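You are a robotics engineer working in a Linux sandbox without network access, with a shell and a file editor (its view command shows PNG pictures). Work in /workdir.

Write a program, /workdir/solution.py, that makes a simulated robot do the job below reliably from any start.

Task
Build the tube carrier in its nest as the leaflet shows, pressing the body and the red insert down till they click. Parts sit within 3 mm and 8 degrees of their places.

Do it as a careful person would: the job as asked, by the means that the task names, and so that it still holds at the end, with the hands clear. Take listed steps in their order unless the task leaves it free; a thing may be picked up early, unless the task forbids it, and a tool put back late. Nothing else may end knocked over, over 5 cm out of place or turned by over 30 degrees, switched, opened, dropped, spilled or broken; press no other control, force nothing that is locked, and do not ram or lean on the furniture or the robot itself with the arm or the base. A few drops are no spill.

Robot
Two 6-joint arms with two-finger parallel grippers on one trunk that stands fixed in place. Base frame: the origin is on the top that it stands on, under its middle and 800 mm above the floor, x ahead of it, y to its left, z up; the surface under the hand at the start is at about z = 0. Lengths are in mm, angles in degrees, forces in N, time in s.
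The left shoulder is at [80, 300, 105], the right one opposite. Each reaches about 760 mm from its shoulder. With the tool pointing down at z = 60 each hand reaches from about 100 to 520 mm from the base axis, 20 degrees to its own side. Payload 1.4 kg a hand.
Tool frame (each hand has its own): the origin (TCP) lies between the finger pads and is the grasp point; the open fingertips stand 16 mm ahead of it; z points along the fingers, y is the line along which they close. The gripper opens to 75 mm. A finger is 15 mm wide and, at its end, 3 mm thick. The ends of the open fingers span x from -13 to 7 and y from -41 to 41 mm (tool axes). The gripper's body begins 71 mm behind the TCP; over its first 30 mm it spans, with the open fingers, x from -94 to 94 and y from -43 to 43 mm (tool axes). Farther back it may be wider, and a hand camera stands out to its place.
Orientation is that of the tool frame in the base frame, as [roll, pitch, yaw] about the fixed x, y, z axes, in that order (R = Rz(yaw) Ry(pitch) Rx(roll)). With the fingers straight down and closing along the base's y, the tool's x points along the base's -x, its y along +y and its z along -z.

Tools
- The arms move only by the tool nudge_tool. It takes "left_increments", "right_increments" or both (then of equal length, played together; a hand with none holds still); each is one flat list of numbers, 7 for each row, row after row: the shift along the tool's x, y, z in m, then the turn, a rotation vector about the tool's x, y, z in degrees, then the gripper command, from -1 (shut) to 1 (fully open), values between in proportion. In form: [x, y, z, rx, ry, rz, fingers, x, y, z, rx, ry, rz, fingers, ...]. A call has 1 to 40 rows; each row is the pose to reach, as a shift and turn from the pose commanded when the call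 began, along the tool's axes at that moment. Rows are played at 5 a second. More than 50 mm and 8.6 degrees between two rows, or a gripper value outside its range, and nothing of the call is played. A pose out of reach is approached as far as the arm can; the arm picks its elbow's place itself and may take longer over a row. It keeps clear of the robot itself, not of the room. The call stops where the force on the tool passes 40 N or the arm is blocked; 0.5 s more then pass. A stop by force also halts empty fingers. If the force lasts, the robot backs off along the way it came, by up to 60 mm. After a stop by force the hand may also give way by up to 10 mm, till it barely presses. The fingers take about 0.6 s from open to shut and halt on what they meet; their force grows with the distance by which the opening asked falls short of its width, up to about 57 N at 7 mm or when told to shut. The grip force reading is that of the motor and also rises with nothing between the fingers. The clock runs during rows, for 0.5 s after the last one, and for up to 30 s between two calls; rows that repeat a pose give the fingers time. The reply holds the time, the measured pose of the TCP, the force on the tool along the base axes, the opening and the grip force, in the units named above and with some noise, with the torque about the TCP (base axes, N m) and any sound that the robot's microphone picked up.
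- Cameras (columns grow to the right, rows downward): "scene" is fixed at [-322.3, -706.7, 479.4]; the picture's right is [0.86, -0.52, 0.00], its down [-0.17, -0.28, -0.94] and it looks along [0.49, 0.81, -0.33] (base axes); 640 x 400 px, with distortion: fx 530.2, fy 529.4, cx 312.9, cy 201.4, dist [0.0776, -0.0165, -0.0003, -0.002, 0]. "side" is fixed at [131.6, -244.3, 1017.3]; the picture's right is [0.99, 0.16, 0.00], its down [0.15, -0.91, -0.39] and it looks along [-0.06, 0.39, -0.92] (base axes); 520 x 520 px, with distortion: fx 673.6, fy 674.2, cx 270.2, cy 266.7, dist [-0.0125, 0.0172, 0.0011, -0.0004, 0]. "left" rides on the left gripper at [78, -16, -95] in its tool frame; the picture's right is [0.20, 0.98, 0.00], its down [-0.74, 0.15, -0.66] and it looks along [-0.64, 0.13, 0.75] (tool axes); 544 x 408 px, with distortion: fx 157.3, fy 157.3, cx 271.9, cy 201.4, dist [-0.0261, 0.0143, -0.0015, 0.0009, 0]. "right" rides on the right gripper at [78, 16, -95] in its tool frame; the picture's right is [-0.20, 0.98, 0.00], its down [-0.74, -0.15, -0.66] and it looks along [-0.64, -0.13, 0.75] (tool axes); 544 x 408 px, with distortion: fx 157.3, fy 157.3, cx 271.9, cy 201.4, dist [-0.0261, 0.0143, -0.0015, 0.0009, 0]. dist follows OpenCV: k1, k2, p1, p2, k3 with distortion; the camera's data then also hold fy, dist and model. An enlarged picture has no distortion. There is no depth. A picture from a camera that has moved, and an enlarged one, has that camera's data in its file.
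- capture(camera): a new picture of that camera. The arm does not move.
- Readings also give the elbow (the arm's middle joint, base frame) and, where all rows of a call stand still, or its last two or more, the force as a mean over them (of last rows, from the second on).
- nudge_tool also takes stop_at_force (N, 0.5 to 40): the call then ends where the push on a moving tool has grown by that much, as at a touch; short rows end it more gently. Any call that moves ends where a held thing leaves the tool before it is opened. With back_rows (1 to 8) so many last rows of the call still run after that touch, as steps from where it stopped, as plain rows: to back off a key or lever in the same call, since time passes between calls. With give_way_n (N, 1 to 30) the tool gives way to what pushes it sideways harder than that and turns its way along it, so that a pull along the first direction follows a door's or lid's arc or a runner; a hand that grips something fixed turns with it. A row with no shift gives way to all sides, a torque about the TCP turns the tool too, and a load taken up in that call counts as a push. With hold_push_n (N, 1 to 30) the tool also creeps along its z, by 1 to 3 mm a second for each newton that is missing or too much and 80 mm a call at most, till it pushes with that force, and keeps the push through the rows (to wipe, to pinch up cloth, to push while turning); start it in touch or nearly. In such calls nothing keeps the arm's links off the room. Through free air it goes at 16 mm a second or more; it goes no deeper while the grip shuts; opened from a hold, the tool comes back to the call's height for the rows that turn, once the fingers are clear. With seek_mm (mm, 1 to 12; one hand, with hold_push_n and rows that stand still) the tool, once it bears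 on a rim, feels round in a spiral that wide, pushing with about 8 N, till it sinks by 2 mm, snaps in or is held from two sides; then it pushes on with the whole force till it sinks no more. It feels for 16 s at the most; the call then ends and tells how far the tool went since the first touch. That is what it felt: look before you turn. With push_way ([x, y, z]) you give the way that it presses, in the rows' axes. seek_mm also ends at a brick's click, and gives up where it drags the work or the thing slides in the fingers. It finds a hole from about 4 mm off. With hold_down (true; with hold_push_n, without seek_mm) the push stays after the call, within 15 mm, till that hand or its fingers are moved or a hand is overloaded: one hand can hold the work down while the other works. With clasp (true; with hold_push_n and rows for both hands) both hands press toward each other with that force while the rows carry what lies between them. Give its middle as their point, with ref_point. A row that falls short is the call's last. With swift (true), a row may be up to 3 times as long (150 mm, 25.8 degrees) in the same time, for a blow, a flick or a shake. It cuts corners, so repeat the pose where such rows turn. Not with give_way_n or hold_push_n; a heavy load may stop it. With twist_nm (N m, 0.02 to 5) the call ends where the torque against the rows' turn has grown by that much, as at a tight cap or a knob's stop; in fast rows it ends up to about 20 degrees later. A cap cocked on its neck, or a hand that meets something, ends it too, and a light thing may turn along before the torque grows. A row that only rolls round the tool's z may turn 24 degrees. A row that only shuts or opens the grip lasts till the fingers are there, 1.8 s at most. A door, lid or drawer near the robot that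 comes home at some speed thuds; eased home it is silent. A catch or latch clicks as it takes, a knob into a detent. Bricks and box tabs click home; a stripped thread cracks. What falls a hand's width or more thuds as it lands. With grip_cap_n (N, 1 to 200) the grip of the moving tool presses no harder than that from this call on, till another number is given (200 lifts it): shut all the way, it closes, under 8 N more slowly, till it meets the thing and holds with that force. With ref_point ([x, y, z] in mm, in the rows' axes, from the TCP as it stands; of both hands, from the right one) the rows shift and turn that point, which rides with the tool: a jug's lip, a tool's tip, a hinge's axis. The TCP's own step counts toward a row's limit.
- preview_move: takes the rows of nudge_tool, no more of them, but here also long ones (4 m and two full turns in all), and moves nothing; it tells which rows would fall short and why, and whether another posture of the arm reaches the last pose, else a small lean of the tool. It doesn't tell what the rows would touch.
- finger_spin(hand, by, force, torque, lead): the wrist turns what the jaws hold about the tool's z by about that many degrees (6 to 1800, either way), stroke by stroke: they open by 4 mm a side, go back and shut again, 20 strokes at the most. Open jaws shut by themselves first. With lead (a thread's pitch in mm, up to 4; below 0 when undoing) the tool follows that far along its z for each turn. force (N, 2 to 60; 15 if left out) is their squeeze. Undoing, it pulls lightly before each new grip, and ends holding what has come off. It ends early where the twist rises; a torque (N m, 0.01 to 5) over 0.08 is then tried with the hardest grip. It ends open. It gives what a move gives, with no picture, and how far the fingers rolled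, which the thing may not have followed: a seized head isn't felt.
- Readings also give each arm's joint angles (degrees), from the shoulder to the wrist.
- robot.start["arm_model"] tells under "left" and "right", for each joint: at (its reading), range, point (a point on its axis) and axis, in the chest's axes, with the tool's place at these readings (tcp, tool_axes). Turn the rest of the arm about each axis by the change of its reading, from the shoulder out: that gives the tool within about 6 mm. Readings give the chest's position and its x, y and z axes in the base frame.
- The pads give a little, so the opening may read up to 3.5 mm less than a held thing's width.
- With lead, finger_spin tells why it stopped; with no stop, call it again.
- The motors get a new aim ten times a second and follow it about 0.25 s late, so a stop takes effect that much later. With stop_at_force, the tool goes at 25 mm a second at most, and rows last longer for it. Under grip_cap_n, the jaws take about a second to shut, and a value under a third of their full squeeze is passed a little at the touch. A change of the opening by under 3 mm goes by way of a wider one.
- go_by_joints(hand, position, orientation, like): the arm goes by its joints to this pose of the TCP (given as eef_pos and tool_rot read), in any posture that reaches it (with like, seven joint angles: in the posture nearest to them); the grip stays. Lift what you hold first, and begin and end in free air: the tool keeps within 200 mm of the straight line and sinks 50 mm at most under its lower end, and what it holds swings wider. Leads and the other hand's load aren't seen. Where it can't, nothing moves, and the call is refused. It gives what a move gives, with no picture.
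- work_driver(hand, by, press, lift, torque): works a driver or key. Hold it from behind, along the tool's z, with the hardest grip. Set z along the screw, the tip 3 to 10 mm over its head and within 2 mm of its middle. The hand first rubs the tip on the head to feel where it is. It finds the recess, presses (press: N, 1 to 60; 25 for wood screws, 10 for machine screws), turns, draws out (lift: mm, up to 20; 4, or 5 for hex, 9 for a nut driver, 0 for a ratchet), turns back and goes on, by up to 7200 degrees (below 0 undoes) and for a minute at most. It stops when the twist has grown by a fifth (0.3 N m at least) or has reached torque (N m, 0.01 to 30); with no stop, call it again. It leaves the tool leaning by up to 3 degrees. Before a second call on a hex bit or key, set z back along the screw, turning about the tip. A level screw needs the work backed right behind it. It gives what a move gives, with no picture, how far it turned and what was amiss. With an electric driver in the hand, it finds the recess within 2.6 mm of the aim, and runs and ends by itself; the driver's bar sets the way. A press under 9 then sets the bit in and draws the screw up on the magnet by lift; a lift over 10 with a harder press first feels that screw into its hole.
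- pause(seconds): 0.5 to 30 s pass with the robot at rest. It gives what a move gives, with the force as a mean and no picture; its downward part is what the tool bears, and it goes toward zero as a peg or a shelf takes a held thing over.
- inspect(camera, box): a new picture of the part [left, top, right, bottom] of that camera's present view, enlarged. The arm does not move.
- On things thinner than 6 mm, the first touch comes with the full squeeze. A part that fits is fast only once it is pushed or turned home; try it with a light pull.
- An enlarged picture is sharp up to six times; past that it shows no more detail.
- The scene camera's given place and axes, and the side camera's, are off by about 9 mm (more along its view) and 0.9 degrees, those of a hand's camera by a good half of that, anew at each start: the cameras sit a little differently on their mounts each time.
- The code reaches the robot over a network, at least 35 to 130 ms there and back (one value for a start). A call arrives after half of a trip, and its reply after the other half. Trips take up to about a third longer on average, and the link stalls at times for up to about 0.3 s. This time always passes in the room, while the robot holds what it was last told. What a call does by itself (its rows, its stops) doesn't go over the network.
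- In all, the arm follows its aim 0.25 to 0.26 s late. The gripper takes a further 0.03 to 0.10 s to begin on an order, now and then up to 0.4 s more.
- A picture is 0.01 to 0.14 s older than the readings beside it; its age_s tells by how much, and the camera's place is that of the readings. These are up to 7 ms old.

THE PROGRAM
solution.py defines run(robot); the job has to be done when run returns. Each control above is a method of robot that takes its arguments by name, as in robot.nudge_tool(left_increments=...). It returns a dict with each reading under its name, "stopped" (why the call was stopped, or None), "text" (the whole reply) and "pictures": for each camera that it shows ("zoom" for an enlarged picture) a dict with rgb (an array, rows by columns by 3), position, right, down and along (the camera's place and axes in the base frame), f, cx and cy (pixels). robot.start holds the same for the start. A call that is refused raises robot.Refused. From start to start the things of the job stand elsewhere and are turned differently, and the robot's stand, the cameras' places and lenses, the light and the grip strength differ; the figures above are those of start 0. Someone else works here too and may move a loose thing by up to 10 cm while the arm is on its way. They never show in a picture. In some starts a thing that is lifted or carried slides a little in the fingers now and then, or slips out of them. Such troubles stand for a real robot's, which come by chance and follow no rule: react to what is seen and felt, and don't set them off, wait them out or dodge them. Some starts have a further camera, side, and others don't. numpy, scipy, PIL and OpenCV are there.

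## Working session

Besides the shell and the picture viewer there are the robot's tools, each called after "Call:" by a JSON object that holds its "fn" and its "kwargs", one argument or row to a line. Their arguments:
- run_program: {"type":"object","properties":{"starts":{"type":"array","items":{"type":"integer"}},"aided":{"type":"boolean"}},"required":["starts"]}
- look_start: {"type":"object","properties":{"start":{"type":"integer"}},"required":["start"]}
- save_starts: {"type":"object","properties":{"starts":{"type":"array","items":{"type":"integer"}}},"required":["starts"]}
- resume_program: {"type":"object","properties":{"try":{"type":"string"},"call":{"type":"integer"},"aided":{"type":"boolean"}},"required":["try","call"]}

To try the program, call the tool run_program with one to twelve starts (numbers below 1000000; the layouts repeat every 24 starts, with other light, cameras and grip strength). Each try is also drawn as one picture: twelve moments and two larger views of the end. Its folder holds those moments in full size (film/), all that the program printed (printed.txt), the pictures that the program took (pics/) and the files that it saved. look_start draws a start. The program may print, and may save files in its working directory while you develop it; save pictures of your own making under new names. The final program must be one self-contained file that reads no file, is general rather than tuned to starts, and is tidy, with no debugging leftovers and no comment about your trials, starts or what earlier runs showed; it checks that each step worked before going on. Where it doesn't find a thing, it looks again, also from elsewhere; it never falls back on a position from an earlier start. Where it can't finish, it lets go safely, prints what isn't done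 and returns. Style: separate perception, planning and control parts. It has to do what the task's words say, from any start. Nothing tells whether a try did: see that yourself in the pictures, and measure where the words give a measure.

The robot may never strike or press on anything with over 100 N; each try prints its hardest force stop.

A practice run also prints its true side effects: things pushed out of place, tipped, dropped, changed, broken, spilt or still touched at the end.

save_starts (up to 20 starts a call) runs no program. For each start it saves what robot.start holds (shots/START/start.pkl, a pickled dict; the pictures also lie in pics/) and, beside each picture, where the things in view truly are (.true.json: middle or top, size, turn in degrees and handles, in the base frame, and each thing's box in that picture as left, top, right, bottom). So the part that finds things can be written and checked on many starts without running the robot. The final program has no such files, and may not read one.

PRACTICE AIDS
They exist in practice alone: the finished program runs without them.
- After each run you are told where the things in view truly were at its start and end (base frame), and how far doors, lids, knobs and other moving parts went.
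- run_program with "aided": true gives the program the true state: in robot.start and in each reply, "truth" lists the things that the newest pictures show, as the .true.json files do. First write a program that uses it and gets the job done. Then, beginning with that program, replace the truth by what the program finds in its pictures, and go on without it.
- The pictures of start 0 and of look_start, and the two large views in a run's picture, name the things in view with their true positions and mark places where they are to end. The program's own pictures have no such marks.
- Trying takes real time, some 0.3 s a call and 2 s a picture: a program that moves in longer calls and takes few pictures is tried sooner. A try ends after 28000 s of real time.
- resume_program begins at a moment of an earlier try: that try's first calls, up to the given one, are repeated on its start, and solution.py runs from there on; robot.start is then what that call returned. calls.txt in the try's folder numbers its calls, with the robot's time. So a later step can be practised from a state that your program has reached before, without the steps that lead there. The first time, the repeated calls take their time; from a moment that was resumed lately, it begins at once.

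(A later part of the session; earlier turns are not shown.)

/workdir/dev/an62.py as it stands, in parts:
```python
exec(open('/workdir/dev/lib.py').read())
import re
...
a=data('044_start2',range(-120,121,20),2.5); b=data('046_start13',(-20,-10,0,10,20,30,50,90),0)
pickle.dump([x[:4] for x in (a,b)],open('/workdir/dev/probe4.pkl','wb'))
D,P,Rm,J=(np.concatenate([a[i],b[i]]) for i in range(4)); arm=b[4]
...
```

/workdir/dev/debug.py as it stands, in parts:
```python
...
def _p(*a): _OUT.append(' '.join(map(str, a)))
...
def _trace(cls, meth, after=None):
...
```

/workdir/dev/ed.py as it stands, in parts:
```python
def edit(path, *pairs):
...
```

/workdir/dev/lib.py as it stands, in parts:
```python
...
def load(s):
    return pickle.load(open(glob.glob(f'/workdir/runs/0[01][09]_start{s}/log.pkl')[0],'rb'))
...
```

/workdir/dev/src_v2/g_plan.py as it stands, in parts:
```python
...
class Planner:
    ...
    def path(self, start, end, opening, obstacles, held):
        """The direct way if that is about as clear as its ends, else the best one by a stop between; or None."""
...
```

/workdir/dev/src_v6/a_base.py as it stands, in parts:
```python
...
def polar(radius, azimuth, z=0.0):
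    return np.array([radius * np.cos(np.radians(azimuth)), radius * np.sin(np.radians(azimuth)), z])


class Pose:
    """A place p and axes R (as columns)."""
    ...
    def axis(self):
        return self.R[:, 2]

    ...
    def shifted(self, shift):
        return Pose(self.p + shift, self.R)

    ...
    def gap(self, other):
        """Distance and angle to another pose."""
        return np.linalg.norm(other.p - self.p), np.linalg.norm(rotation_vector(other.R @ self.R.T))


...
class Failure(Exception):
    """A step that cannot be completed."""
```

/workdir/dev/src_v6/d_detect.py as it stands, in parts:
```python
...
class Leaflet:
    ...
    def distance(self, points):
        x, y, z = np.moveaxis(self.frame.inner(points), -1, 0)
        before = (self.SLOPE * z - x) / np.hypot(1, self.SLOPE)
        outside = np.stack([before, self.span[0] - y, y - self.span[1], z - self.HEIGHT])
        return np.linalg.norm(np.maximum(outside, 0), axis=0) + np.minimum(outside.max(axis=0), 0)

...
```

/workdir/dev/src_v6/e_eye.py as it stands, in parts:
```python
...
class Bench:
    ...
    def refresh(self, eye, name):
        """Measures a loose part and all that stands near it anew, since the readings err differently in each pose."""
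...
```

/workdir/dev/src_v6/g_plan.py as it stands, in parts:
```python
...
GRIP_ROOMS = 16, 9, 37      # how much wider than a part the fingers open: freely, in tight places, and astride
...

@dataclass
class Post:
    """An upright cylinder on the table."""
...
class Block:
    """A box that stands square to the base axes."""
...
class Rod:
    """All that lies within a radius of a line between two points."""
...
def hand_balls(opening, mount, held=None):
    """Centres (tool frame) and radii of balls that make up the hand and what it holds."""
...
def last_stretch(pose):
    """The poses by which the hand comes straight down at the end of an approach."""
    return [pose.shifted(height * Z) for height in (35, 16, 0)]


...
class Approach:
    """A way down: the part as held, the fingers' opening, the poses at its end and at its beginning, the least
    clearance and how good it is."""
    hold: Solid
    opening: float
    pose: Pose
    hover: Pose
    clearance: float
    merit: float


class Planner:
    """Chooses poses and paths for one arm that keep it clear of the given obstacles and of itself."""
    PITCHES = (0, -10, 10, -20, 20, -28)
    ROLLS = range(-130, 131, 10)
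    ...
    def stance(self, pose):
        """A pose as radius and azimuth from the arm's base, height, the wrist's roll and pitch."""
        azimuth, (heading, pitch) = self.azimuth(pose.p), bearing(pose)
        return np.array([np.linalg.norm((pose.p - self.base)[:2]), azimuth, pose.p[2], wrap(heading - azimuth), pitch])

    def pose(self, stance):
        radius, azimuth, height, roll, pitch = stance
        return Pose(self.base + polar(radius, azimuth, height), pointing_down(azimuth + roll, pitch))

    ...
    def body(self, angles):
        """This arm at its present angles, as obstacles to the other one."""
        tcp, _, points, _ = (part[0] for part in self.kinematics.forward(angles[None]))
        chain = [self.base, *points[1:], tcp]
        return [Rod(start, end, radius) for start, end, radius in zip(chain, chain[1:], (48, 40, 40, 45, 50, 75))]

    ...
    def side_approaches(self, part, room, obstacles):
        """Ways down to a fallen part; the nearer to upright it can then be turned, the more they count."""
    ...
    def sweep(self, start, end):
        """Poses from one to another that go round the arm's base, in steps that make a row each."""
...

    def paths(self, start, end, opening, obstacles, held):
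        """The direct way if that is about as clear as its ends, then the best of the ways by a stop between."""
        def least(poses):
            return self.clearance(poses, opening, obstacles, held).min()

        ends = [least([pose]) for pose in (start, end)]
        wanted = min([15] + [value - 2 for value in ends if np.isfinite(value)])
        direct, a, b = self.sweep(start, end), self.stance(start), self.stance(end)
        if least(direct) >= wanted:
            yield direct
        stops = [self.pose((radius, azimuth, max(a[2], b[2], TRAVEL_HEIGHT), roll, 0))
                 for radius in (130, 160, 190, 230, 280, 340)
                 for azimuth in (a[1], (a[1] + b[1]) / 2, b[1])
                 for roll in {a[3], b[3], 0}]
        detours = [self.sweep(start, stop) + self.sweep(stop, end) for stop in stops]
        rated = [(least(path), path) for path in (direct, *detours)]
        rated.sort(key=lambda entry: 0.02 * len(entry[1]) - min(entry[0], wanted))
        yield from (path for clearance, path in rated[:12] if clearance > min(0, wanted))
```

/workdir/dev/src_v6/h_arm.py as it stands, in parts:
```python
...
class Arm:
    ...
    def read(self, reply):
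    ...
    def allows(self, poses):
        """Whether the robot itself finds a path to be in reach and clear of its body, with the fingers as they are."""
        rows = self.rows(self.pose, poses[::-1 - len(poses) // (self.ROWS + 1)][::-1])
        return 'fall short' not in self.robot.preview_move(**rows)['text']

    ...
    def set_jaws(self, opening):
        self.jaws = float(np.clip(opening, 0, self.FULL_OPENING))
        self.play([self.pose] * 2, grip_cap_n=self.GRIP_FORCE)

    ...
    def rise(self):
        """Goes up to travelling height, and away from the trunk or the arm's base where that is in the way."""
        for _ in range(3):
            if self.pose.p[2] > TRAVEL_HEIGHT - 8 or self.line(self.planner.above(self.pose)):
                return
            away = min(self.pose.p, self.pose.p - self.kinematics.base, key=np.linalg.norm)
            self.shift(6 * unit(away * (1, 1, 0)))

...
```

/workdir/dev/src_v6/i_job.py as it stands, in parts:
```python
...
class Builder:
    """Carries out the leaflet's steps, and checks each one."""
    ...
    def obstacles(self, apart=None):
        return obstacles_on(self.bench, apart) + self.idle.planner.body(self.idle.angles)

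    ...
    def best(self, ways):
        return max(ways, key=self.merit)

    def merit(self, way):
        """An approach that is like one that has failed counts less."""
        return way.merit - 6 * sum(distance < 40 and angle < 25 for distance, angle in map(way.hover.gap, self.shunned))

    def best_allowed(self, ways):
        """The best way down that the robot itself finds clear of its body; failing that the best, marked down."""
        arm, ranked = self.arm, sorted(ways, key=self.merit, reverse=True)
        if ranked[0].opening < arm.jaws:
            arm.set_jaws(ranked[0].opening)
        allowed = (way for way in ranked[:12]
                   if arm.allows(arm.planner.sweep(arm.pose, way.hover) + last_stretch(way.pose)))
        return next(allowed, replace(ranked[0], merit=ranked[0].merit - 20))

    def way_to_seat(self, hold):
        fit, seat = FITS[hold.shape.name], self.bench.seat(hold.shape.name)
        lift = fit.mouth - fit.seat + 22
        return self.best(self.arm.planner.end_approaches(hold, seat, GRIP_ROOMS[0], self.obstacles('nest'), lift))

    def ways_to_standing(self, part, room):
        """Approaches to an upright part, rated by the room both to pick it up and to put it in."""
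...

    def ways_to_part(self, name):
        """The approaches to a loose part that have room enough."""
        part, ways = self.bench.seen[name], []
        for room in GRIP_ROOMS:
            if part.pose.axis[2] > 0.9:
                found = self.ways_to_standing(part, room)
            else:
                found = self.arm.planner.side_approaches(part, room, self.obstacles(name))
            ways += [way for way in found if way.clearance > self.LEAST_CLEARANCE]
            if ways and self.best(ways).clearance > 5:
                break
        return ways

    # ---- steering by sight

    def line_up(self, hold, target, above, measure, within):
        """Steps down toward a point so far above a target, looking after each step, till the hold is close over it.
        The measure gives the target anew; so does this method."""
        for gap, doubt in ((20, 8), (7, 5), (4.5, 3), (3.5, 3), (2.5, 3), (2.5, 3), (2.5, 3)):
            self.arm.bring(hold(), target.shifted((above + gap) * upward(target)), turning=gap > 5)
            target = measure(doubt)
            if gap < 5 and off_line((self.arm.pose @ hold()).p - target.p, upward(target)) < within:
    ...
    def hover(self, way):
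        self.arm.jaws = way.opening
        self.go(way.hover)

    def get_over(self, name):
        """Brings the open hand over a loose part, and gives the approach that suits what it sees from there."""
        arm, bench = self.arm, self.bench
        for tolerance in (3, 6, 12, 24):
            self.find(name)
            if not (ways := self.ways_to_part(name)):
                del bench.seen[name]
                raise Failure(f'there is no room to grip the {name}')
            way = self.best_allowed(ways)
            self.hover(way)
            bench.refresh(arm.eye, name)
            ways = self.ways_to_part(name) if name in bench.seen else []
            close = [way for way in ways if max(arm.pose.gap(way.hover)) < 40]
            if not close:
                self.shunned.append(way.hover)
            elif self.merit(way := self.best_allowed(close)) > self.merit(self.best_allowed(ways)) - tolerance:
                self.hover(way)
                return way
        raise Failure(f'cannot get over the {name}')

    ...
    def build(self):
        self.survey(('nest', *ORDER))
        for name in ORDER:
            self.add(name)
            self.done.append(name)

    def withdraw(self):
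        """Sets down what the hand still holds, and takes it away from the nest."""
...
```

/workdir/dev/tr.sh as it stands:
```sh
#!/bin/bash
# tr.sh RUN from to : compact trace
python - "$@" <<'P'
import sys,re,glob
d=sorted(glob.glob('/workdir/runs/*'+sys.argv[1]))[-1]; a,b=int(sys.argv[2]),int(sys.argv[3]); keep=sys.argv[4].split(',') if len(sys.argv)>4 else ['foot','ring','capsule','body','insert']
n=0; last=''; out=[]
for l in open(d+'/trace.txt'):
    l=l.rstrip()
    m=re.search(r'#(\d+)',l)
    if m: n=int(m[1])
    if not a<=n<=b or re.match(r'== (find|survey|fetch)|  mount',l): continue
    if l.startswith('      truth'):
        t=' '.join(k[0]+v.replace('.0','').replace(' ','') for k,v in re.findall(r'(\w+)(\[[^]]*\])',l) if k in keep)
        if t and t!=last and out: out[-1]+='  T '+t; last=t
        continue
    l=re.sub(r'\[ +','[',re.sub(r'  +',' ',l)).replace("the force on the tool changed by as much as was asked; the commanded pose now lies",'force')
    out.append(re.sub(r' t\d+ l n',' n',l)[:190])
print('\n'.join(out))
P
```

```bash
cd /workdir; cat >> dev/an62.py <<'EOF'
i=np.argsort(r)
print('radius az z roll pitch jaws')
for t in list(i[:14])+list(i[-14:]): print(D[t],round(r[t],1),w[t],k[t])
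m=(w==0)&(k==0)
for col,name in ((1,'az'),(2,'z'),(3,'roll'),(4,'pitch'),(5,'jaws')):
    print(name,[(int(v),round(float(np.median(r[m&(D[:,col]==v)])),1)) for v in np.unique(D[m,col])])
EOF
python dev/an62.py | tail -34;  cut -c1-80 runs/046_start13/trace.txt | grep -A4 "^jaws 40 .*az -70"
```

```text
radius az z roll pitch jaws
[112.5 -90.   20.   20.  -30.   20. ] -16.7 0 0
[122.5 -90.   20.   40.  -30.   50. ] -16.6 0 0
[ 67.5 -45.   20.   60.  -30.   50. ] -13.9 0 0
[ 62.5 -45.   20.   60.  -30.   20. ] -13.6 0 0
[ 57.5   0.   20.   40.  -30.   50. ] -12.2 0 0
[ 62.5 -45.   20.   40.  -30.   20. ] -11.7 0 0
[ 147.5  -90.    20.  -120.   -15.    20. ] -10.8 0 0
[ 77.5 -45.   20.   20.  -30.   50. ] -10.7 0 0
[147.5 -90.   20.  120.  -15.   20. ] -9.9 0 0
[ 67.5 -45.   20.   40.  -30.   50. ] -9.5 0 0
[122.5   0.   20.   20.    0.   50. ] -9.3 1 2
[122.5   0.   20.   20.    0.   20. ] -9.3 1 2
[122.5 -90.   20.   20.    0.   20. ] -9.3 1 2
[122.5 -90.   20.   20.    0.   50. ] -9.3 1 2
[102.5   0.   20.  -60.  -30.   50. ] 10.5 1 2
[102.5   0.   20.  -60.  -30.   20. ] 10.5 1 2
[153. -90.  28. -20. -10.  61.] 10.6 1 2
[153. -90.  28. -20. -10.  40.] 10.6 1 2
[140. -90.  85. -20. -20.  61.] 11.0 0 0
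[137.5 -90.   60.  -20.  -15.   20. ] 11.2 0 0
[140. -90.  85. -20. -20.  40.] 11.2 0 0
[154. -90.  28. -20. -10.  75.] 11.4 1 2
[141. -90.  85. -20. -20.  75.] 12.6 0 0
[140. -90.  85. -20. -20.  20.] 13.2 0 0
[157. -90.  70. -20. -20.  61.] 26.2 0 0
[157. -90.  70. -20. -20.  40.] 27.1 0 0
[158. -90.  70. -20. -20.  75.] 27.2 0 0
[157. -90.  70. -20. -20.  20.] 29.6 0 0
az [(-90, 0.1), (-70, 0.6), (-45, -3.0), (0, -2.6)]
z [(20, -4.1), (28, -2.2), (50, 1.9), (60, -2.3), (70, 0.9), (85, 0.4)]
roll [(-120, -3.7), (-100, -3.5), (-80, -4.9), (-60, -2.4), (-40, -2.3), (-20, 1.9), (-10, 0.5), (0, 1.2), (10, 1.6), (20, 0.8), (30, 0.6), (40, -2.7), (50, 0.6), (60, -2.5), (80, -2.0), (90, 0.1), (100, -4.2), (120, -3.8)]
pitch [(-30, -3.5), (-28, -0.1), (-20, 0.6), (-15, -3.0), (-10, 1.2), (0, 0.6)]
jaws [(20, -0.0), (40, 0.5), (50, -3.0), (61, 0.6), (75, 0.7)]
jaws 40 z 28 az -70
  pitch   0   161   165   161   143   117   107   119   142
  pitch -10   144   147   141   123   109   106   118   139
  pitch -20   124   125   119   112   109   105   116   136
  pitch -28   124   120   116   112   108   105   116   133
jaws 40 z 50 az -70
  pitch   0   154   158   152   130   110   107   119   134
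  pitch -10   132   134   128   117   113   111   122   134
  pitch -20   130   127   123   119   115   115   125   133
  pitch -28   131   128   124   121   117   117   128   133
jaws 40 z 70 az -70
  pitch   0   136   143   135   116   110   107   119   131
  pitch -10   127   124   120   117   113   111   122   132
  pitch -20   128   125   121   118   114   113   124   131
  pitch -28   127   124   120   116   113   111   122   131
jaws 40 z 85 az -70
  pitch   0   118   125   118    88    81    86    96   102
  pitch -10   104   108   102    80    79    83    92   100
  pitch -20    95    98    91   <75   <75    82    89    98
  pitch -28    90    91    84   <75    79    83    88    97
```

```bash
cd /workdir; cat dev/ed.py; grep -n "Block" src/*.py; cat dev/hooks.py | head -70; grep -n "^def polar" -A4 src/a_base.py
```

```text
def edit(path, *pairs):
    s = open(path).read()
    for a, b in pairs:
        if isinstance(a, tuple):
            i = s.index(a[0]); j = s.index(a[1], i) if a[1] else len(s); s = s[:i] + b + s[j:]
        else:
            assert s.count(a) == 1, (path, a, s.count(a)); s = s.replace(a, b)
    open(path, 'w').write(s)
src/g_plan.py:24:class Block:
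src/g_plan.py:205:        own = [Block(self.base, (39, 103, 68)), Rod(shoulder - 25 * Z, shoulder, 42), Rod(shoulder, elbow, 32)]
for m in ('survey', 'get_over', 'pick', 'place', 'grip', 'put_in', 'set_down', 'recover', 'withdraw', 'fetch', 'find', 'add'):
    if hasattr(Builder, m): _trace(Builder, m)
_trace(Bench, 'refresh', lambda b, r, e, n: _p('  refreshed trunk', _sol(b.trunk), 'clutter', [_sol(c) for c in b.clutter], 'leaflet', b.leaflet and b.leaflet.frame.p))
_trace(Eye, 'calibrate', lambda e, r: _p('  mount', e.mount.p, 'trust %.2f' % e.trust))
_V = [None]
_trace(Eye, 'zoom', lambda e, r, *a: _V.__setitem__(0, r))
_trace(Eye, 'wide', lambda e, r: _keep(r, [], [e.fingers()]))
def _ident(e, r, hints):
    _keep(_V[0], [r] if r else [], [e.fingers()])
    _p('  #%d identify' % _N[0], [(h.name, round(h.score, 2)) for h in hints], hints[0].base, '->', r and _sol(r))
_trace(Eye, 'identify', _ident)
_best_resting = best_resting
_R = [None]
def best_resting(*a):
    _R[0] = _best_resting(*a); return _R[0]
def _recog(e, ok, shape, middle, doubt, known):
    r = _R[0]
    _keep(_V[0], [r], [e.fingers()])
    _p('  #%d recognise near' % _N[0], middle, '->', _sol(r), 'axis', r.pose.axis * 10, 'mid', r.middle, 'ev %.0f' % r.evidence, 'OK' if ok else 'no')
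_trace(Eye, 'recognise', _recog)
def _look(e, r, solids, doubt, beside=()):
    _keep(_V[0], list(r) + e.arm.load(), [e.fingers()])
    t = '  #%d look ' % _N[0]
    if r: t += _sol(r[0]) + ''.join(' | %s %s %.2f' % (_name(s), r[0].pose.inner(s.pose.p), s.support) for s in r[1:])
    if r and _name(r[0]) != 'nest': t += ' in tool %s' % e.arm.pose.inner(r[0].pose.p)
    if e.arm.held:
        t += ' || held ' + _sol(e.arm.held)
        if r: w = e.arm.load()[0].pose; t += ' at %s lean %s' % (r[0].pose.inner(w.p), np.degrees(w.axis @ r[0].pose.R)[:2])
    _p(t)
_trace(Eye, 'look', _look)
_trace(Builder, 'ways_to_part', lambda b, r, n: _p('  way', b.arm.planner.stance(b.best(r).hover), 'clear %.0f merit %.0f open %.0f' % (b.best(r).clearance, b.best(r).merit, b.best(r).opening)) if r else _p('  no way'))
_trace(Bench, 'check_seat', lambda b, r, e, n: r or _s('#%d check_seat %s False' % (_N[0], n)))
_trace(Arm, 'shut_on', lambda a, r, part: _p('  shut', r, 'op %.1f want %.1f' % (a.opening, grip_width(part)), r and 'upright pitch %.0f' % upright_pitch(a.held)))
54:def polar(radius, azimuth, z=0.0):
55-    return np.array([radius * np.cos(np.radians(azimuth)), radius * np.sin(np.radians(azimuth)), z])
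56-
57-
58-class Pose:
```

```bash
cd /workdir; cat > dev/an63.py <<'EOF'
exec(open('/workdir/dev/lib.py').read())
from scipy.optimize import least_squares
a,b=pickle.load(open('/workdir/dev/probe4.pkl','rb'))
D,P,Rm,J=(np.concatenate([a[i],b[i]]) for i in range(4))
P[:len(a[0])]+=2.5*P[:len(a[0])]*(1,1,0)/D[:len(a[0]),:1]
keep=~((D[:,3]==-20)&(D[:,4]==-20)&(D[:,1]==-90)); D,P,Rm,J=D[keep],P[keep],Rm[keep],J[keep]
mount=Pose((78,-16,-94))
H=np.array([hand_balls(d[5],mount)[0] for d in D]); rad=hand_balls(20,mount)[1]
kind=np.where(rad==0,0,np.where(rad==21,2,1))
def model(x):
    R_,L,top,rs,z0,ru,cx,cy,cz,rc=x
    h=H.copy(); h[:,kind==2]=mount.p+(cx,cy,cz); r=np.where(kind==2,rc,rad)
    C=np.einsum('nij,nkj->nki',Rm,h)+P[:,None]
    sh=J[:,1:2]; el=J[:,2:3]
    base=np.min([Post(np.array([0,y,0]),R_,top).distance(C) for y in np.linspace(-L,L,5)],axis=0)
    return np.array([base-r,Rod(sh-z0*Z,sh,rs).distance(C)-r,Rod(sh,el,ru).distance(C)-r])
def res(x): return model(x).min(axis=(0,2))
def report(x):
    r=res(x); print(np.round(x,1),np.percentile(r,[0,5,50,95,100]).round(1))
    M=model(x); w=M.min(2).argmin(0); k=np.array([kind[M[w[i],i].argmin()] for i in range(len(D))])
    for i in range(3):
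        for j in range(3):
            m=(w==i)&(k==j)
            if m.any(): print('   ',['base','shoulder','upper'][i],['finger','palm','camera'][j],m.sum(),np.percentile(r[m],[0,10,50,90,100]).round(1))
x0=[42,70,68,42,25,32,4,0,-7,21]; report(x0)
s=least_squares(res,x0,loss='soft_l1',f_scale=2); report(s.x)
report([44,68,68,44,25,30,4,-8,-7,21])
EOF
python dev/an63.py
```

```text
[42 70 68 42 25 32  4  0 -7 21] [-13.7  -5.3   1.3   7.4  15.9]
    base finger 745 [-13.7  -3.4   0.8   3.2  13.9]
    base palm 4 [-9.6 -8.7 -5.8 -1.4  0.1]
    shoulder finger 279 [-4.4 -0.2  4.4  7.2  9.1]
    shoulder palm 33 [-4.9 -1.6  1.7  5.6  7.8]
    shoulder camera 136 [-6.  -3.8  2.9  9.1 15.9]
    upper camera 262 [-8.2 -5.4 -2.3  4.9 13.5]
[44.1 69.7 58.9 46.8  5.7 27.9  4.9 -3.3 12.6 12.1] [-15.5  -5.4   0.2   2.8  12.1]
    base finger 663 [-15.5  -5.2   0.2   1.4  12.1]
    base palm 2 [-11.7 -10.7  -6.8  -2.9  -1.9]
    shoulder finger 378 [-5.7 -2.1  0.3  2.4  4.7]
    shoulder palm 43 [-9.8 -5.6 -3.1  1.1  3. ]
    shoulder camera 227 [-5.9 -3.8  0.1  2.8  9.2]
    upper camera 146 [-5.  -3.4 -0.   3.3 11.4]
[44 68 68 44 25 30  4 -8 -7 21] [-14.9  -5.5   1.    5.9  13.9]
    base finger 794 [-14.9  -3.6   0.6   2.7  13.9]
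    base palm 4 [-11.1 -10.2  -6.6  -2.6  -1.4]
    shoulder finger 287 [-6.4 -2.4  2.2  5.2  7.1]
    shoulder palm 34 [-6.9 -3.5 -0.4  3.4  5.8]
    shoulder camera 144 [-9.8 -3.9  3.1  7.8 11. ]
    upper camera 196 [-7.4 -5.3  0.7  6.3 10. ]
```

```bash
cd /workdir; cat > dev/e70.py <<'EOF'
import sys; sys.path.insert(0,'/workdir/dev')
from ed import edit
edit('/workdir/src/g_plan.py',
 (('@dataclass\nclass Block:', '@dataclass\nclass Rod:'), ''),
 ("        own = [Block(self.base, (39, 103, 68)), Rod(shoulder - 25 * Z, shoulder, 42), Rod(shoulder, elbow, 32)]\n",
  "        own = [*(Post(self.base + y * Y, 42, 68) for y in range(-70, 71, 35)),\n"
  "               Rod(shoulder - 25 * Z, shoulder, 42), Rod(shoulder, elbow, 32)]\n"),
 ("""    clearance: float
    merit: float

""", """    clearance: float
    merit: float

    def marked_down(self, by):
        return replace(self, clearance=self.clearance - by, merit=self.merit - by)

"""),
 ("""    def paths(self, start, end, opening, obstacles, held):
""", '''    def rehearsal(self, start, way, play):
        """The outline of a move to an approach and down it, straying by so much to all sides."""
        strays = [pose.shifted(polar(play, azimuth)) for pose in last_stretch(way.pose) for azimuth in (0, 90, 180, 270)]
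        return self.sweep(start, way.hover)[::-3][::-1] + strays

    def paths(self, start, end, opening, obstacles, held):
'''),
)
edit('/workdir/src/i_job.py',
 (('    def best_allowed(self, ways):', '    def way_to_seat'), '''    def best_allowed(self, ways):
        """The best of some ways down, all with one opening, that the robot itself finds clear of its body. It is
        marked down if it leaves no play, and further if there is none at all."""
        arm, ranked = self.arm, sorted(ways, key=self.merit, reverse=True)
        if abs(ranked[0].opening - arm.opening) > 2:
            arm.set_jaws(ranked[0].opening)
        for play, cost in ((2.5, 0), (0, 6)):
            for way in ranked[:12]:
                if arm.allows(arm.planner.rehearsal(arm.pose, way, play)):
                    return way.marked_down(cost)
        return ranked[0].marked_down(20)

'''),
 (('    def ways_to_part(self, name):', '    # ---- steering by sight'), '''    def way_to_part(self, name, within=np.inf):
        """The best approach to a loose part that has room enough and begins so near to the hand's pose, or None."""
        part, chosen = self.bench.seen[name], []
        for room in GRIP_ROOMS:
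            if part.pose.axis[2] > 0.9:
                ways = self.ways_to_standing(part, room)
            else:
                ways = self.arm.planner.side_approaches(part, room, self.obstacles(name))
            ways = [way for way in ways
                    if way.clearance > self.LEAST_CLEARANCE and max(self.arm.pose.gap(way.hover)) < within]
            chosen += [self.best_allowed(ways)] if ways else []
            if chosen and self.best(chosen).clearance > 5:
                break
        return self.best(chosen) if chosen else None

'''),
 (("            if not (ways := self.ways_to_part(name)):", "        raise Failure(f'cannot get over the {name}')"), '''            if not (way := self.way_to_part(name)):
                del bench.seen[name]
                raise Failure(f'there is no room to grip the {name}')
            self.hover(way)
            bench.refresh(arm.eye, name)
            if not (name in bench.seen and (close := self.way_to_part(name, within=40))):
                self.shunned.append(way.hover)
            elif self.merit(close) > self.merit(self.way_to_part(name) or close) - tolerance:
                self.hover(close)
                return close
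'''),
)
edit('/workdir/dev/hooks.py',
 (("_trace(Builder, 'ways_to_part'", "_trace(Bench, 'check_seat'"),
  "_trace(Builder, 'way_to_part', lambda b, r, n, **k: _p('  way' + 'c' * len(k), b.arm.planner.stance(r.hover), 'clear %.0f merit %.0f open %.0f' % (r.clearance, r.merit, r.opening)) if r else _p('  no way'))\n"))
EOF
python dev/e70.py; grep -n "def _trace" -A14 dev/debug.py; cat dev/brief.sh; grep -n "ways_to_part\|Block" -r src dev/*.py | grep -v "dev/an\|dev/e[0-9]"
```

```text
39:def _trace(cls, meth, after=None):
40-    old = getattr(cls, meth)
41-    def new(self, *a, **kw):
42-        if after is None: _p('== %s %s #%d t%.0f' % (meth, ' '.join(x for x in a if isinstance(x, str)), _N[0], _T[0]))
43-        try:
44-            r = old(self, *a, **kw)
45-        except Failure as e:
46-            if not hasattr(e, 'told'): _s('#%d !! %s: %s' % (_N[0], meth, e)); e.told = 1
47-            raise
48-        if after: after(self, r, *a, **kw)
49-        return r
50-    setattr(cls, meth, new)
51-def _sol(s): return '%s p%s lean%s sup %.2f' % (_name(s), s.pose.p, np.degrees(s.pose.axis[:2]), s.support)
52-exec(_HOOKS)
53-_run = run
#!/bin/bash
# brief.sh RUN : ways, failures and falls short only
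grep -E "way \[|!!|short|shut|== grip|== set_down|heard|ecognise" $(ls -d /workdir/runs/*$1 | tail -1)/trace.txt | sed -E 's/  +/ /g; s/\[ /[/g' | sed -E "s/ F\[[^]]*\]//; s/\{'[^:]*: .row [0-9]+ \(row [0-9]+: the arm would meet the robot.s body;/BODY/; s/ t[0-9]+ l n[0-9]+//; s/lean\[[^]]*\]//; s/near.*-> //; s/ and 0.0 degrees.*//; s/ p\[[^]]*\]  sup/ sup/" | cut -c1-110
```

```bash
cd /workdir; python - <<'EOF'
import sys; sys.path.insert(0,'/workdir/dev')
from ed import edit
edit('/workdir/src/g_plan.py',
("""        strays = [pose.shifted(polar(play, azimuth)) for pose in last_stretch(way.pose) for azimuth in (0, 90, 180, 270)]
""","""        strays = [pose.shifted(play * side) for pose in last_stretch(way.pose) for side in (X, Y, -X, -Y)]
"""))
EOF
grep -n "^X, Y" src/a_base.py; awk 'length>120' src/*.py; sed -i 's/grep -E "way \\\[|/grep -E "wayc? \\[|/' dev/brief.sh; dev/mk.sh; grep -c wayc dev/brief.sh
```

```text
22:X, Y, Z = np.eye(3)
1840 solution.py
1
```

Call:
{"fn": "run_program", "kwargs": {
  "starts": [85,13,109],
  "aided": true
}}

```text
start 85: the program ran to its end; ended at 253 s after 320 calls; force stops 0; side effects: none; picture: runs/047_start85/film.png
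truly, at the start (base frame, mm): ribbed carrier foot middle [221.0, 174.0, 9.0], turned 178.0 degrees; brass ballast ring middle [50.0, 174.0, 6.0], turned -54.0 degrees; blue chip capsule middle [0.0, 138.0, 6.0], turned 61.0 degrees; numbered carrier body middle [290.0, 19.0, 15.0], turned -60.0 degrees; red funnel insert middle [104.0, 75.0, 14.0], turned -82.0 degrees; carrier leaflet middle [387.0, 344.0, 133.0], turned -94.0 degrees; red plug middle [377.0, -327.0, 7.0], turned -90.0 degrees; red plug middle [377.0, -263.0, 7.0], turned -90.0 degrees; blue plug middle [377.0, -393.0, 7.0], turned -90.0 degrees; green plug middle [377.0, -197.0, 7.0], turned -90.0 degrees; red lead middle [250.0, -295.0, 3.0]; green plug middle [377.0, -133.0, 7.0], turned -90.0 degrees; green lead middle [250.0, -165.0, 3.0]
truly, at the end (base frame, mm): ribbed carrier foot middle [184.0, 50.0, 15.0], turned -159.0 degrees; brass ballast ring middle [184.0, 50.0, 21.0], turned -36.0 degrees; blue chip capsule middle [183.0, 50.0, 21.0], turned 16.0 degrees; numbered carrier body middle [184.0, 50.0, 38.0], turned -74.0 degrees; red funnel insert middle [184.0, 50.0, 46.0], turned -67.0 degrees; red plug middle [377.0, -327.0, 7.0], turned -90.0 degrees; red plug middle [377.0, -263.0, 7.0], turned -90.0 degrees; blue plug middle [377.0, -393.0, 7.0], turned -90.0 degrees; green plug middle [377.0, -197.0, 7.0], turned -90.0 degrees; carrier leaflet middle [387.0, 344.0, 133.0], turned -94.0 degrees; red lead middle [250.0, -295.0, 3.0]; green plug middle [377.0, -133.0, 7.0], turned -90.0 degrees; green lead middle [250.0, -165.0, 3.0]
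#258 snap
#313 snap
END calls 320 pics 89 t 253 real 487 cpu 76 mem 186

start 13: the program ran to its end; ended at 273 s after 313 calls; force stops 0; side effects: none; picture: runs/047_start13/film.png
truly, at the start (base frame, mm): ribbed carrier foot middle [221.0, 174.0, 9.0], turned 178.0 degrees; brass ballast ring middle [50.0, 174.0, 6.0], turned -54.0 degrees; blue chip capsule middle [0.0, 138.0, 6.0], turned 61.0 degrees; numbered carrier body middle [290.0, 19.0, 15.0], turned -60.0 degrees; red funnel insert middle [104.0, 75.0, 14.0], turned -82.0 degrees; carrier leaflet middle [387.0, 344.0, 133.0], turned -94.0 degrees; red plug middle [377.0, -327.0, 7.0], turned -90.0 degrees; red plug middle [377.0, -263.0, 7.0], turned -90.0 degrees; blue plug middle [377.0, -393.0, 7.0], turned -90.0 degrees; green plug middle [377.0, -197.0, 7.0], turned -90.0 degrees; red lead middle [250.0, -295.0, 3.0]; green plug middle [377.0, -133.0, 7.0], turned -90.0 degrees; green lead middle [250.0, -165.0, 3.0]
truly, at the end (base frame, mm): ribbed carrier foot middle [183.0, 49.0, 15.0], turned -130.0 degrees; brass ballast ring middle [183.0, 49.0, 21.0], turned -35.0 degrees; blue chip capsule middle [183.0, 49.0, 21.0], turned 6.0 degrees; numbered carrier body middle [183.0, 49.0, 38.0], turned -73.0 degrees; red funnel insert middle [183.0, 49.0, 46.0], turned -127.0 degrees; red plug middle [377.0, -327.0, 7.0], turned -90.0 degrees; red plug middle [377.0, -263.0, 7.0], turned -90.0 degrees; blue plug middle [377.0, -393.0, 7.0], turned -90.0 degrees; green plug middle [377.0, -197.0, 7.0], turned -90.0 degrees; carrier leaflet middle [387.0, 344.0, 133.0], turned -94.0 degrees; red lead middle [250.0, -295.0, 3.0]; green plug middle [377.0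, -133.0, 7.0], turned -90.0 degrees; green lead middle [250.0, -165.0, 3.0]
#260 snap
#307 snap
END calls 313 pics 88 t 273 real 500 cpu 79 mem 209

start 109: the program ran to its end; ended at 279 s after 316 calls; force stops 0; side effects: none; picture: runs/047_start109/film.png
truly, at the start (base frame, mm): ribbed carrier foot middle [221.0, 174.0, 9.0], turned 178.0 degrees; brass ballast ring middle [50.0, 174.0, 6.0], turned -54.0 degrees; blue chip capsule middle [0.0, 138.0, 6.0], turned 61.0 degrees; numbered carrier body middle [290.0, 19.0, 15.0], turned -60.0 degrees; red funnel insert middle [104.0, 75.0, 14.0], turned -82.0 degrees; carrier leaflet middle [387.0, 344.0, 133.0], turned -94.0 degrees; red plug middle [377.0, -327.0, 7.0], turned -90.0 degrees; red plug middle [377.0, -263.0, 7.0], turned -90.0 degrees; blue plug middle [377.0, -393.0, 7.0], turned -90.0 degrees; green plug middle [377.0, -197.0, 7.0], turned -90.0 degrees; red lead middle [250.0, -295.0, 3.0]; green plug middle [377.0, -133.0, 7.0], turned -90.0 degrees; green lead middle [250.0, -165.0, 3.0]
truly, at the end (base frame, mm): ribbed carrier foot middle [182.0, 49.0, 15.0], turned -118.0 degrees; brass ballast ring middle [182.0, 50.0, 21.0], turned -35.0 degrees; blue chip capsule middle [182.0, 49.0, 21.0], turned 6.0 degrees; numbered carrier body middle [182.0, 49.0, 38.0], turned -73.0 degrees; red funnel insert middle [182.0, 49.0, 46.0], turned -128.0 degrees; red plug middle [377.0, -327.0, 7.0], turned -90.0 degrees; red plug middle [377.0, -263.0, 7.0], turned -90.0 degrees; blue plug middle [377.0, -393.0, 7.0], turned -90.0 degrees; green plug middle [377.0, -197.0, 7.0], turned -90.0 degrees; carrier leaflet middle [387.0, 344.0, 133.0], turned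 -94.0 degrees; red lead middle [250.0, -295.0, 3.0]; green plug middle [377.0, -133.0, 7.0], turned -90.0 degrees; green lead middle [250.0, -165.0, 3.0]
#251 snap
#309 snap
END calls 316 pics 92 t 279 real 525 cpu 89 mem 171
```

```bash
cd /workdir; for s in 85 13 109; do echo "--- $s"; dev/brief.sh 047_start$s | head -24; done; dev/tr.sh 042_start92 25 60 | cut -c1-200; sed -n 36,44p runs/042_start92/calls.txt | cut -c1-150
```

```text
--- 85
 way [201.1 -36.8 105. -49.8 -2. ] clear 20 merit 14 open 53
 wayc [203.4 -36. 105. -49.7 -1. ] clear 25 merit 16 open 53
 way [203.4 -36. 105. -49.7 -1. ] clear 25 merit 16 open 53
== grip #29 t30
 shut True op 36.1 want 37.0 upright pitch 0
 way [126.1 -92.1 105. 19.6 -10.5] clear -19 merit -22 open 61
 wayc [125.1 -91.2 105. 10.1 -10. ] clear -1 merit -4 open 61
 way [125.1 -91.2 105. 10.1 -10. ] clear -1 merit -4 open 61
== grip #109 t95
 shut True op 22.9 want 23.7 upright pitch -11
 way [167. -108.1 105. 90.1 1.6] clear 23 merit 14 open 28
 wayc [171.9 -108.4 105. 90.1 2. ] clear 24 merit 15 open 28
 way [171.9 -108.4 105. 90.1 2. ] clear 24 merit 15 open 28
== grip #169 t135
 shut True op 10.8 want 11.8 upright pitch -1
 way [358.6 -49.3 105. 0.1 -1.6] clear 63 merit 18 open 48
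 wayc [360.8 -50. 105. 0.1 -0.1] clear 65 merit 18 open 48
 way [360.8 -50. 105. 0.1 -0.1] clear 65 merit 18 open 48
== grip #219 t176
 shut True op 31.4 want 32.4 upright pitch -0
 #258 d[0. 0. 4.] g0 -> p[186. 52. 57.2] op31.5 {'heard': 'snap'}
 way [224.9 -77.1 105. -9.8 -0.8] clear 23 merit 16 open 42
 wayc [227. -77.5 105. 0.3 0.8] clear 24 merit 17 open 42
 way [227. -77.5 105. 0.3 0.8] clear 24 merit 17 open 42
--- 13
 way [199.7 -37. 105. -109.8 0.1] clear 25 merit 14 open 53
 wayc [206. -35.3 105. -79.7 -1.3] clear 28 merit 16 open 53
 way [206.2 -35.3 105. -49.8 -1.1] clear 27 merit 16 open 53
== grip #30 t34
 shut True op 36.0 want 37.0 upright pitch -0
 way [127.2 -91.5 105. 20. -8.7] clear 3 merit -0 open 61
 wayc [125.5 -91.7 105. 10.2 -9.5] clear 2 merit -1 open 61
 way [125.5 -91.7 105. 10.2 -9.5] clear 2 merit -1 open 40
== grip #114 t103
 shut True op 23.2 want 23.7 upright pitch -10
 way [167.5 -108.5 105. 90. 1.4] clear 24 merit 15 open 28
 wayc [172.7 -108.7 105. 100. 1.6] clear 24 merit 14 open 28
 way [172.7 -108.7 105. 100. 1.6] clear 24 merit 14 open 28
== grip #174 t148
 shut True op 10.5 want 11.8 upright pitch -1
 way [358. -49.5 105. 0.1 -1.5] clear 62 merit 18 open 48
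 wayc [360.3 -50. 105. 0.1 -0.1] clear 65 merit 18 open 48
 way [360.3 -50. 105. 0.1 -0.1] clear 65 merit 18 open 48
== grip #223 t190
 shut True op 31.7 want 32.4 upright pitch -0
 #260 d[-0. -0. 4.] g0 -> p[185.3 51.1 57.2] op31.7 {'heard': 'snap'}
 way [226.2 -77.2 105. 50.1 1.8] clear 28 merit 16 open 42
 wayc [228.7 -78.1 105. 60.2 1.6] clear 31 merit 16 open 42
 way [228.7 -78.1 105. 60.2 1.6] clear 31 merit 16 open 42
--- 109
 way [200.2 -36.9 105. -109.8 0.3] clear 26 merit 15 open 53
 wayc [206.3 -35.2 105. -89.7 -1.4] clear 28 merit 16 open 53
 way [206.7 -35.2 105. -49.7 -1. ] clear 27 merit 16 open 53
== grip #28 t31
 shut True op 36.0 want 37.0 upright pitch 0
 way [127.1 -91.5 105. 20. -8.4] clear 3 merit -0 open 61
 wayc [125.1 -91.7 105. 10.2 -9.5] clear 3 merit -0 open 61
 way [125.1 -91.7 105. 10.2 -9.5] clear 3 merit -0 open 61
== grip #102 t97
 shut True op 22.8 want 23.7 upright pitch -10
 way [167.7 -108.4 105. 89.9 0.4] clear 24 merit 14 open 28
 wayc [171.8 -108.6 105. 100. 1. ] clear 22 merit 14 open 28
 way [171.8 -108.6 105. 100. 1. ] clear 22 merit 14 open 28
== grip #162 t143
 shut True op 10.5 want 11.8 upright pitch -1
 way [357.8 -49.4 105. 0.1 -1.8] clear 63 merit 18 open 48
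 wayc [361.2 -50. 105. 0.2 -0.2] clear 64 merit 18 open 48
 way [361.2 -50. 105. 0.2 -0.2] clear 64 merit 18 open 48
== grip #212 t184
 shut True op 31.5 want 32.4 upright pitch 0
 #251 d[-0.1 -0. 4. ] g0 -> p[184.2 50.5 56.4] op31.5 {'heard': 'snap'}
 way [224.3 -77.1 105. 60. 0.1] clear 23 merit 15 open 42
 wayc [227.7 -78.2 105. 60.2 1.1] clear 31 merit 16 open 42
 way [227.7 -78.2 105. 60.2 1.1] clear 31 merit 16 open 42
 #25 n13 d[207.5 112. 8.3] g53 -> p[206.1 246.9 107.2] F[0.8 -1.1 0.8] op53.1  T f[206,249,9] r[190,110,6] c[259,-15,6] b[145,165,15] i[59,-134,14]
 #27 look foot p[204.4 245.5 3.9] lean[-0.5 0.7] sup 0.96 in tool [1.1 -1.1 103.3]
 #28 identify [('foot', 0.91), ('body', 0.9), ('nest', 0.56)] [144. 157. 0.] -> body p[143. 162.9 5.6] lean[0.1 1.1] sup 0.91
 refreshed trunk trunk p[0. 0. 0.] lean[0. 0.] sup 0.00 clutter [] leaflet [289.1 304. 3.9]
 way [154.4 -20.5 105. 29.8 0.3] clear 29 merit 17 open 53
 #32 n1 d[1.5 -0.8 2.2] g53 -> p[202.3 247.2 104.1] F[0.4 0.3 0. ] op53.1
== grip #32 t34
 #33 look foot p[204.4 245.2 3.6] lean[-0.2 0.7] sup 0.96 in tool [-1.7 -1.4 100.5]
 #34 n3 d[-1.4 -0.7 47.5] g53 -> p[204.3 246.2 58.2] F[0.5 0.3 0.5] op53.1  T f[144,251,9] r[190,110,6] c[259,-15,6] b[145,165,15] i[59,-134,14]
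 #35 n1 d[-0.1 -0.2 1.6] g53 -> p[203.7 246.4 56.5] F[1.1 1.4 0.6] op53.1  T f[117,251,9] r[190,110,6] c[259,-15,6] b[145,165,15] i[59,-134,14]
 #36 n1 d[-0.5 -0.4 -0.1] g53 -> p[204.8 246.3 55.4] F[0.1 0.3 0.3] op53.1
 #37 look foot p[200.5 242.5 -4.4] lean[-0.5 0.8] sup 0.06 in tool [5.2 -2.4 59.8]
#37 !! grip: the foot has moved
== recover #37 t38
 #38 n2 d[0. 0. 0.] g65 -> p[204.3 245.9 54.5] F[0.1 0.3 -1. ] op65.0
 #39 n3 d[0.1 -0.5 -50.5] g65 -> p[203.7 245.9 103.1] F[0.6 0.8 -1.1] op65.0
== pick foot #39 t40
== get_over foot #39 t40
 #41 identify [('foot', 0.92), ('body', 0.89), ('nest', 0.61), ('insert', 0.51)] [115. 249. 0.] -> foot p[114.4 248.7 4.1] lean[0.7 0.6] sup 0.94
 no way
#41 !! get_over: there is no room to grip the foot
== recover #41 t40
 #42 n2 d[-0. 0. 0.] g75 -> p[204.6 245.2 103.8] F[-1.6 0.7 0.2] op75.1
== pick foot #42 t49
== get_over foot #42 t49
 #44 identify [('foot', 0.93), ('body', 0.89), ('nest', 0.61), ('insert', 0.51)] [115. 249. 0.] -> foot p[115.4 248.6 4.4] lean[0.6 0.5] sup 0.94
 no way
#44 !! get_over: there is no room to grip the foot
== recover #44 t49
 #45 n2 d[0. 0. 0.] g75 -> p[204.8 245.1 103.9] F[-0.1 0.7 -0.9] op75.1
== pick foot #45 t58
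== get_over foot #45 t58
 #47 identify [('foot', 0.93), ('body', 0.89), ('nest', 0.61), ('insert', 0.51)] [115. 249. 0.] -> foot p[115.4 248.6 4.4] lean[0.6 0.5] sup 0.94
 no way
#47 !! get_over: there is no room to grip the foot
== recover #47 t58
 #48 n2 d[0. 0. 0.] g75 -> p[204.9 245. 104.1] F[-0.2 -0.5 -0.5] op75.1
== pick foot #48 t67
== get_over foot #48 t67
 #50 identify [('foot', 0.93), ('body', 0.89), ('nest', 0.61), ('insert', 0.51)] [115. 249. 0.] -> foot p[115.4 248.5 4.4] lean[0.6 0.6] sup 0.94
 no way
#50 !! get_over: there is no room to grip the foot
== recover #50 t67
 #51 n2 d[-0. 0. 0.] g75 -> p[205. 244.9 104.2] F[-0.5 0.5 0. ] op75.1
== pick foot #51 t77
== get_over foot #51 t77
 #53 identify [('foot', 0.93), ('body', 0.89), ('nest', 0.61), ('insert', 0.5)] [115. 249. 0.] -> foot p[115.6 248.5 4.3] lean[0.5 0.5] sup 0.94
 no way
#53 !! get_over: there is no room to grip the foot
== recover #53 t77
 #54 n2 d[0. 0. 0.] g75 -> p[205.1 244.9 104.3] F[0. 0.3 -0.4] op75.1
== pick foot #54 t88
== get_over foot #54 t88
 #56 identify [('foot', 0.93), ('body', 0.89), ('nest', 0.6), ('insert', 0.5)] [115. 249. 0.] -> foot p[115.6 248.5 4.3] lean[0.5 0.6] sup 0.94
 no way
#56 !! get_over: there is no room to grip the foot
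== recover #56 t88
 #57 n2 d[0. 0. 0.] g75 -> p[204.9 244.7 104.5] F[0.8 -0.4 -0.4] op75.1
== pick foot #57 t98
== get_over foot #57 t98
 #59 identify [('foot', 0.94), ('body', 0.89), ('nest', 0.61), ('insert', 0.51)] [115. 249. 0.] -> foot p[115.3 248.4 4.4] lean[0.5 0.5] sup 0.94
 no way
#59 !! get_over: there is no room to grip the foot
== recover #59 t98
 #60 n2 d[0. 0. 0.] g75 -> p[205. 244.7 104.6] F[0.7 0.6 0.6] op75.1
== pick foot #60 t109
== get_over foot #60 t109
36 37.6 s nudge_tool
37 37.7 s inspect
38 39.0 s nudge_tool
39 40.2 s nudge_tool
40 40.4 s capture
41 42.7 s inspect
42 49.0 s nudge_tool
43 49.1 s capture
44 51.7 s inspect
```

Call:
{"fn": "save_starts", "kwargs": {
  "starts": [92]
}}

```text
shots/92: start.pkl, pics/000_scene.true.json, pics/000_right.true.json, pics/000_left.true.json, pics/000_side.true.json
```

```bash
cd /workdir; python - <<'EOF'
import sys; sys.path.insert(0,'/workdir/dev')
from ed import edit
edit('/workdir/src/g_plan.py',
("Post(self.base + y * Y, 42, 68)","Post(self.base + y * Y, 40, 68)"),("Rod(shoulder, elbow, 32)]","Rod(shoulder, elbow, 28)]"))
EOF
cat > dev/resume92.py <<'EOF'
_first = pickle.load(open('/workdir/shots/92/start.pkl', 'rb'))
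def _run_from(robot):
    now = robot.robot.pause(seconds=0.5)
    robot.start = _first
    b = Builder(robot); b.arm.read(now); b.arm.jaws = 75
    b.arm.rise(); b.arm.set_jaws(75)
    b.build(); b.withdraw()
run = _run_from
EOF
dev/mk.sh dev/resume92.py
```

```text
1848 solution.py
```

Call:
{"fn": "resume_program", "kwargs": {
  "try": "042_start92",
  "call": 39,
  "aided": true
}}

```text
start 92: the program ran to its end; ended at 808 s after 637 calls; force stops 0; side effects: none; picture: runs/049_start92/film.png
truly, at the start (base frame, mm): ribbed carrier foot middle [206.0, 249.0, 9.0], turned 36.0 degrees; brass ballast ring middle [190.0, 110.0, 6.0], turned 147.0 degrees; blue chip capsule middle [259.0, -15.0, 6.0], turned -151.0 degrees; numbered carrier body middle [145.0, 165.0, 15.0], turned 48.0 degrees; red funnel insert middle [59.0, -134.0, 14.0], turned 129.0 degrees; carrier leaflet middle [394.0, 211.0, 133.0], turned -89.0 degrees; red plug middle [327.0, -327.0, 7.0], turned -90.0 degrees; red plug middle [327.0, -263.0, 7.0], turned -90.0 degrees; blue plug middle [327.0, -393.0, 7.0], turned -90.0 degrees; green plug middle [327.0, -197.0, 7.0], turned -90.0 degrees; red lead middle [200.0, -295.0, 3.0]; green plug middle [327.0, -133.0, 7.0], turned -90.0 degrees; green lead middle [200.0, -165.0, 3.0]
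truly, at the end (base frame, mm): ribbed carrier foot middle [117.0, 251.0, 9.0], turned 39.0 degrees; brass ballast ring middle [190.0, 110.0, 6.0], turned 147.0 degrees; blue chip capsule middle [259.0, -15.0, 6.0], turned -151.0 degrees; numbered carrier body middle [145.0, 165.0, 15.0], turned 48.0 degrees; red funnel insert middle [59.0, -134.0, 14.0], turned 129.0 degrees; red plug middle [327.0, -327.0, 7.0], turned -90.0 degrees; red plug middle [327.0, -263.0, 7.0], turned -90.0 degrees; blue plug middle [327.0, -393.0, 7.0], turned -90.0 degrees; green plug middle [327.0, -197.0, 7.0], turned -90.0 degrees; red lead middle [200.0, -295.0, 3.0]; green plug middle [327.0, -133.0, 7.0], turned -90.0 degrees; green lead middle [200.0, -165.0, 3.0]; carrier leaflet middle [394.0, 211.0, 133.0], turned -89.0 degrees
ort by 17.0 mm an
#636 row 1 (row 1: the arm would meet the robot's body; short by 17.0 mm an
#636 !! grip: the hand does not get there
#636 !! add: the hand does not get there
Traceback (most recent call last):
  File "solution.py", line 1840, in run
    _run(_Rec(robot))
    ~~~~^^^^^^^^^^^^^
  File "<string>", line 41, in _run_from
  File "solution.py", line 1717, in build
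    self.add(name)
    ~~~~~~~~^^^^^^
  File "solution.py", line 1827, in new
    r = old(self, *a, **kw)
  File "solution.py", line 1712, in add
    raise Failure(trouble)
<run_path>.Failure: the hand does not get there

END calls 636 pics 79 t 808 real 1236 cpu 428 mem 172
```

```bash
cd /workdir; dev/brief.sh 049_start92 | head -40; python dev/show.py 049_start92 $(grep -m2 -oE "#[0-9]+ (look|recognise|identify)" runs/049_start92/trace.txt | grep -oE "[0-9]+" | head -2)
```

```text
 way [120. -41.5 105. 28.5 -10.4] clear -20 merit -23 open 53
 wayc [120. -43.2 105. 28.4 -10.4] clear -20 merit -23 open 53
 way [120. -43.2 105. 28.4 -10.4] clear -20 merit -23 open 53
== grip #56 t96
 #58 d[28.6 20.5 53. ] g53 -> p[120.3 243.5 64.6] op53.5 BODY short by 10.0 mm
 #59 d[3.7 3. 6.9] g53 -> p[120.3 243.5 64.6] op53.5 BODY short by 8.0 mm
 #60 d[3.7 3. 6.9] g53 -> p[120.3 243.5 64.6] op53.5 BODY short by 9.0 mm
#60 !! grip: the hand does not get there
 way [120. -43.5 105. 28.4 -10.4] clear -20 merit -23 open 74
 #75 recognise foot sup 0.96 axis [0.1 0.2 10. ] mid [112.3 247.3 13.3] ev 82 OK
 wayc [120. -43.8 105. 28.4 -10.4] clear -20 merit -24 open 74
 way [120. -43.8 105. 28.4 -10.4] clear -20 merit -24 open 74
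== grip #96 t136
 #98 d[28.5 22.4 52.6] g74 -> p[119.9 242.3 68.5] op73.8 BODY short by 9.0 mm
 #99 d[3.1 4.3 10.8] g74 -> p[120.1 242.4 68.5] op73.8 BODY short by 12.0 mm
 #100 d[3.2 4.1 10.8] g74 -> p[120.1 242.4 68.5] op73.8 BODY short by 12.0 mm
#100 !! grip: the hand does not get there
 way [120. -43.6 105. 28.4 -10.3] clear -20 merit -24 open 74
 #115 recognise foot sup 0.96 axis [0.1 0.1 10. ] mid [112.4 247.5 13.3] ev 81 OK
 wayc [120. -43.7 105. 28.4 -10.3] clear -20 merit -24 open 74
 way [120. -43.7 105. 28.4 -10.3] clear -20 merit -24 open 74
== grip #136 t183
 #138 d[28.3 22.3 52.2] g74 -> p[119.3 242.1 66.7] op74.4 BODY short by 8.0 mm
 #139 d[2.8 4.7 8.9] g74 -> p[119.4 242.1 66.7] op74.4 BODY short by 11.0 mm
 #140 d[2.9 4.7 9. ] g74 -> p[119.4 242.1 66.6] op74.4 BODY short by 12.0 mm
#140 !! grip: the hand does not get there
 way [120. -43.5 105. 28.4 -10.4] clear -20 merit -23 open 74
 #155 recognise foot sup 0.96 axis [0.1 0.1 10. ] mid [112.5 247.6 13.1] ev 81 OK
 wayc [120. -43.6 105. 28.4 -10.3] clear -20 merit -24 open 46
 way [120. -43.6 105. 28.4 -10.3] clear -20 merit -24 open 46
== grip #176 t231
 #178 d[29.4 22.5 52.7] g46 -> p[119.9 241.4 67.4] op46.6 BODY short by 10.0 mm
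 #179 d[3.2 5.5 9.7] g46 -> p[119.8 241.4 67.4] op46.6 BODY short by 12.0 mm
 #180 d[3.1 5.5 9.7] g46 -> p[119.8 241.4 67.4] op46.6 BODY short by 11.0 mm
#180 !! grip: the hand does not get there
 way [120. -43.2 105. 28.4 -10.3] clear -20 merit -23 open 46
 #195 recognise foot sup 0.96 axis [0.1 0.1 10. ] mid [112.8 247.8 13.3] ev 81 OK
 wayc [120. -43.3 105. 28.4 -10.4] clear -20 merit -24 open 53
 way [120. -43.3 105. 28.4 -10.4] clear -20 merit -24 open 53
== grip #216 t281
```

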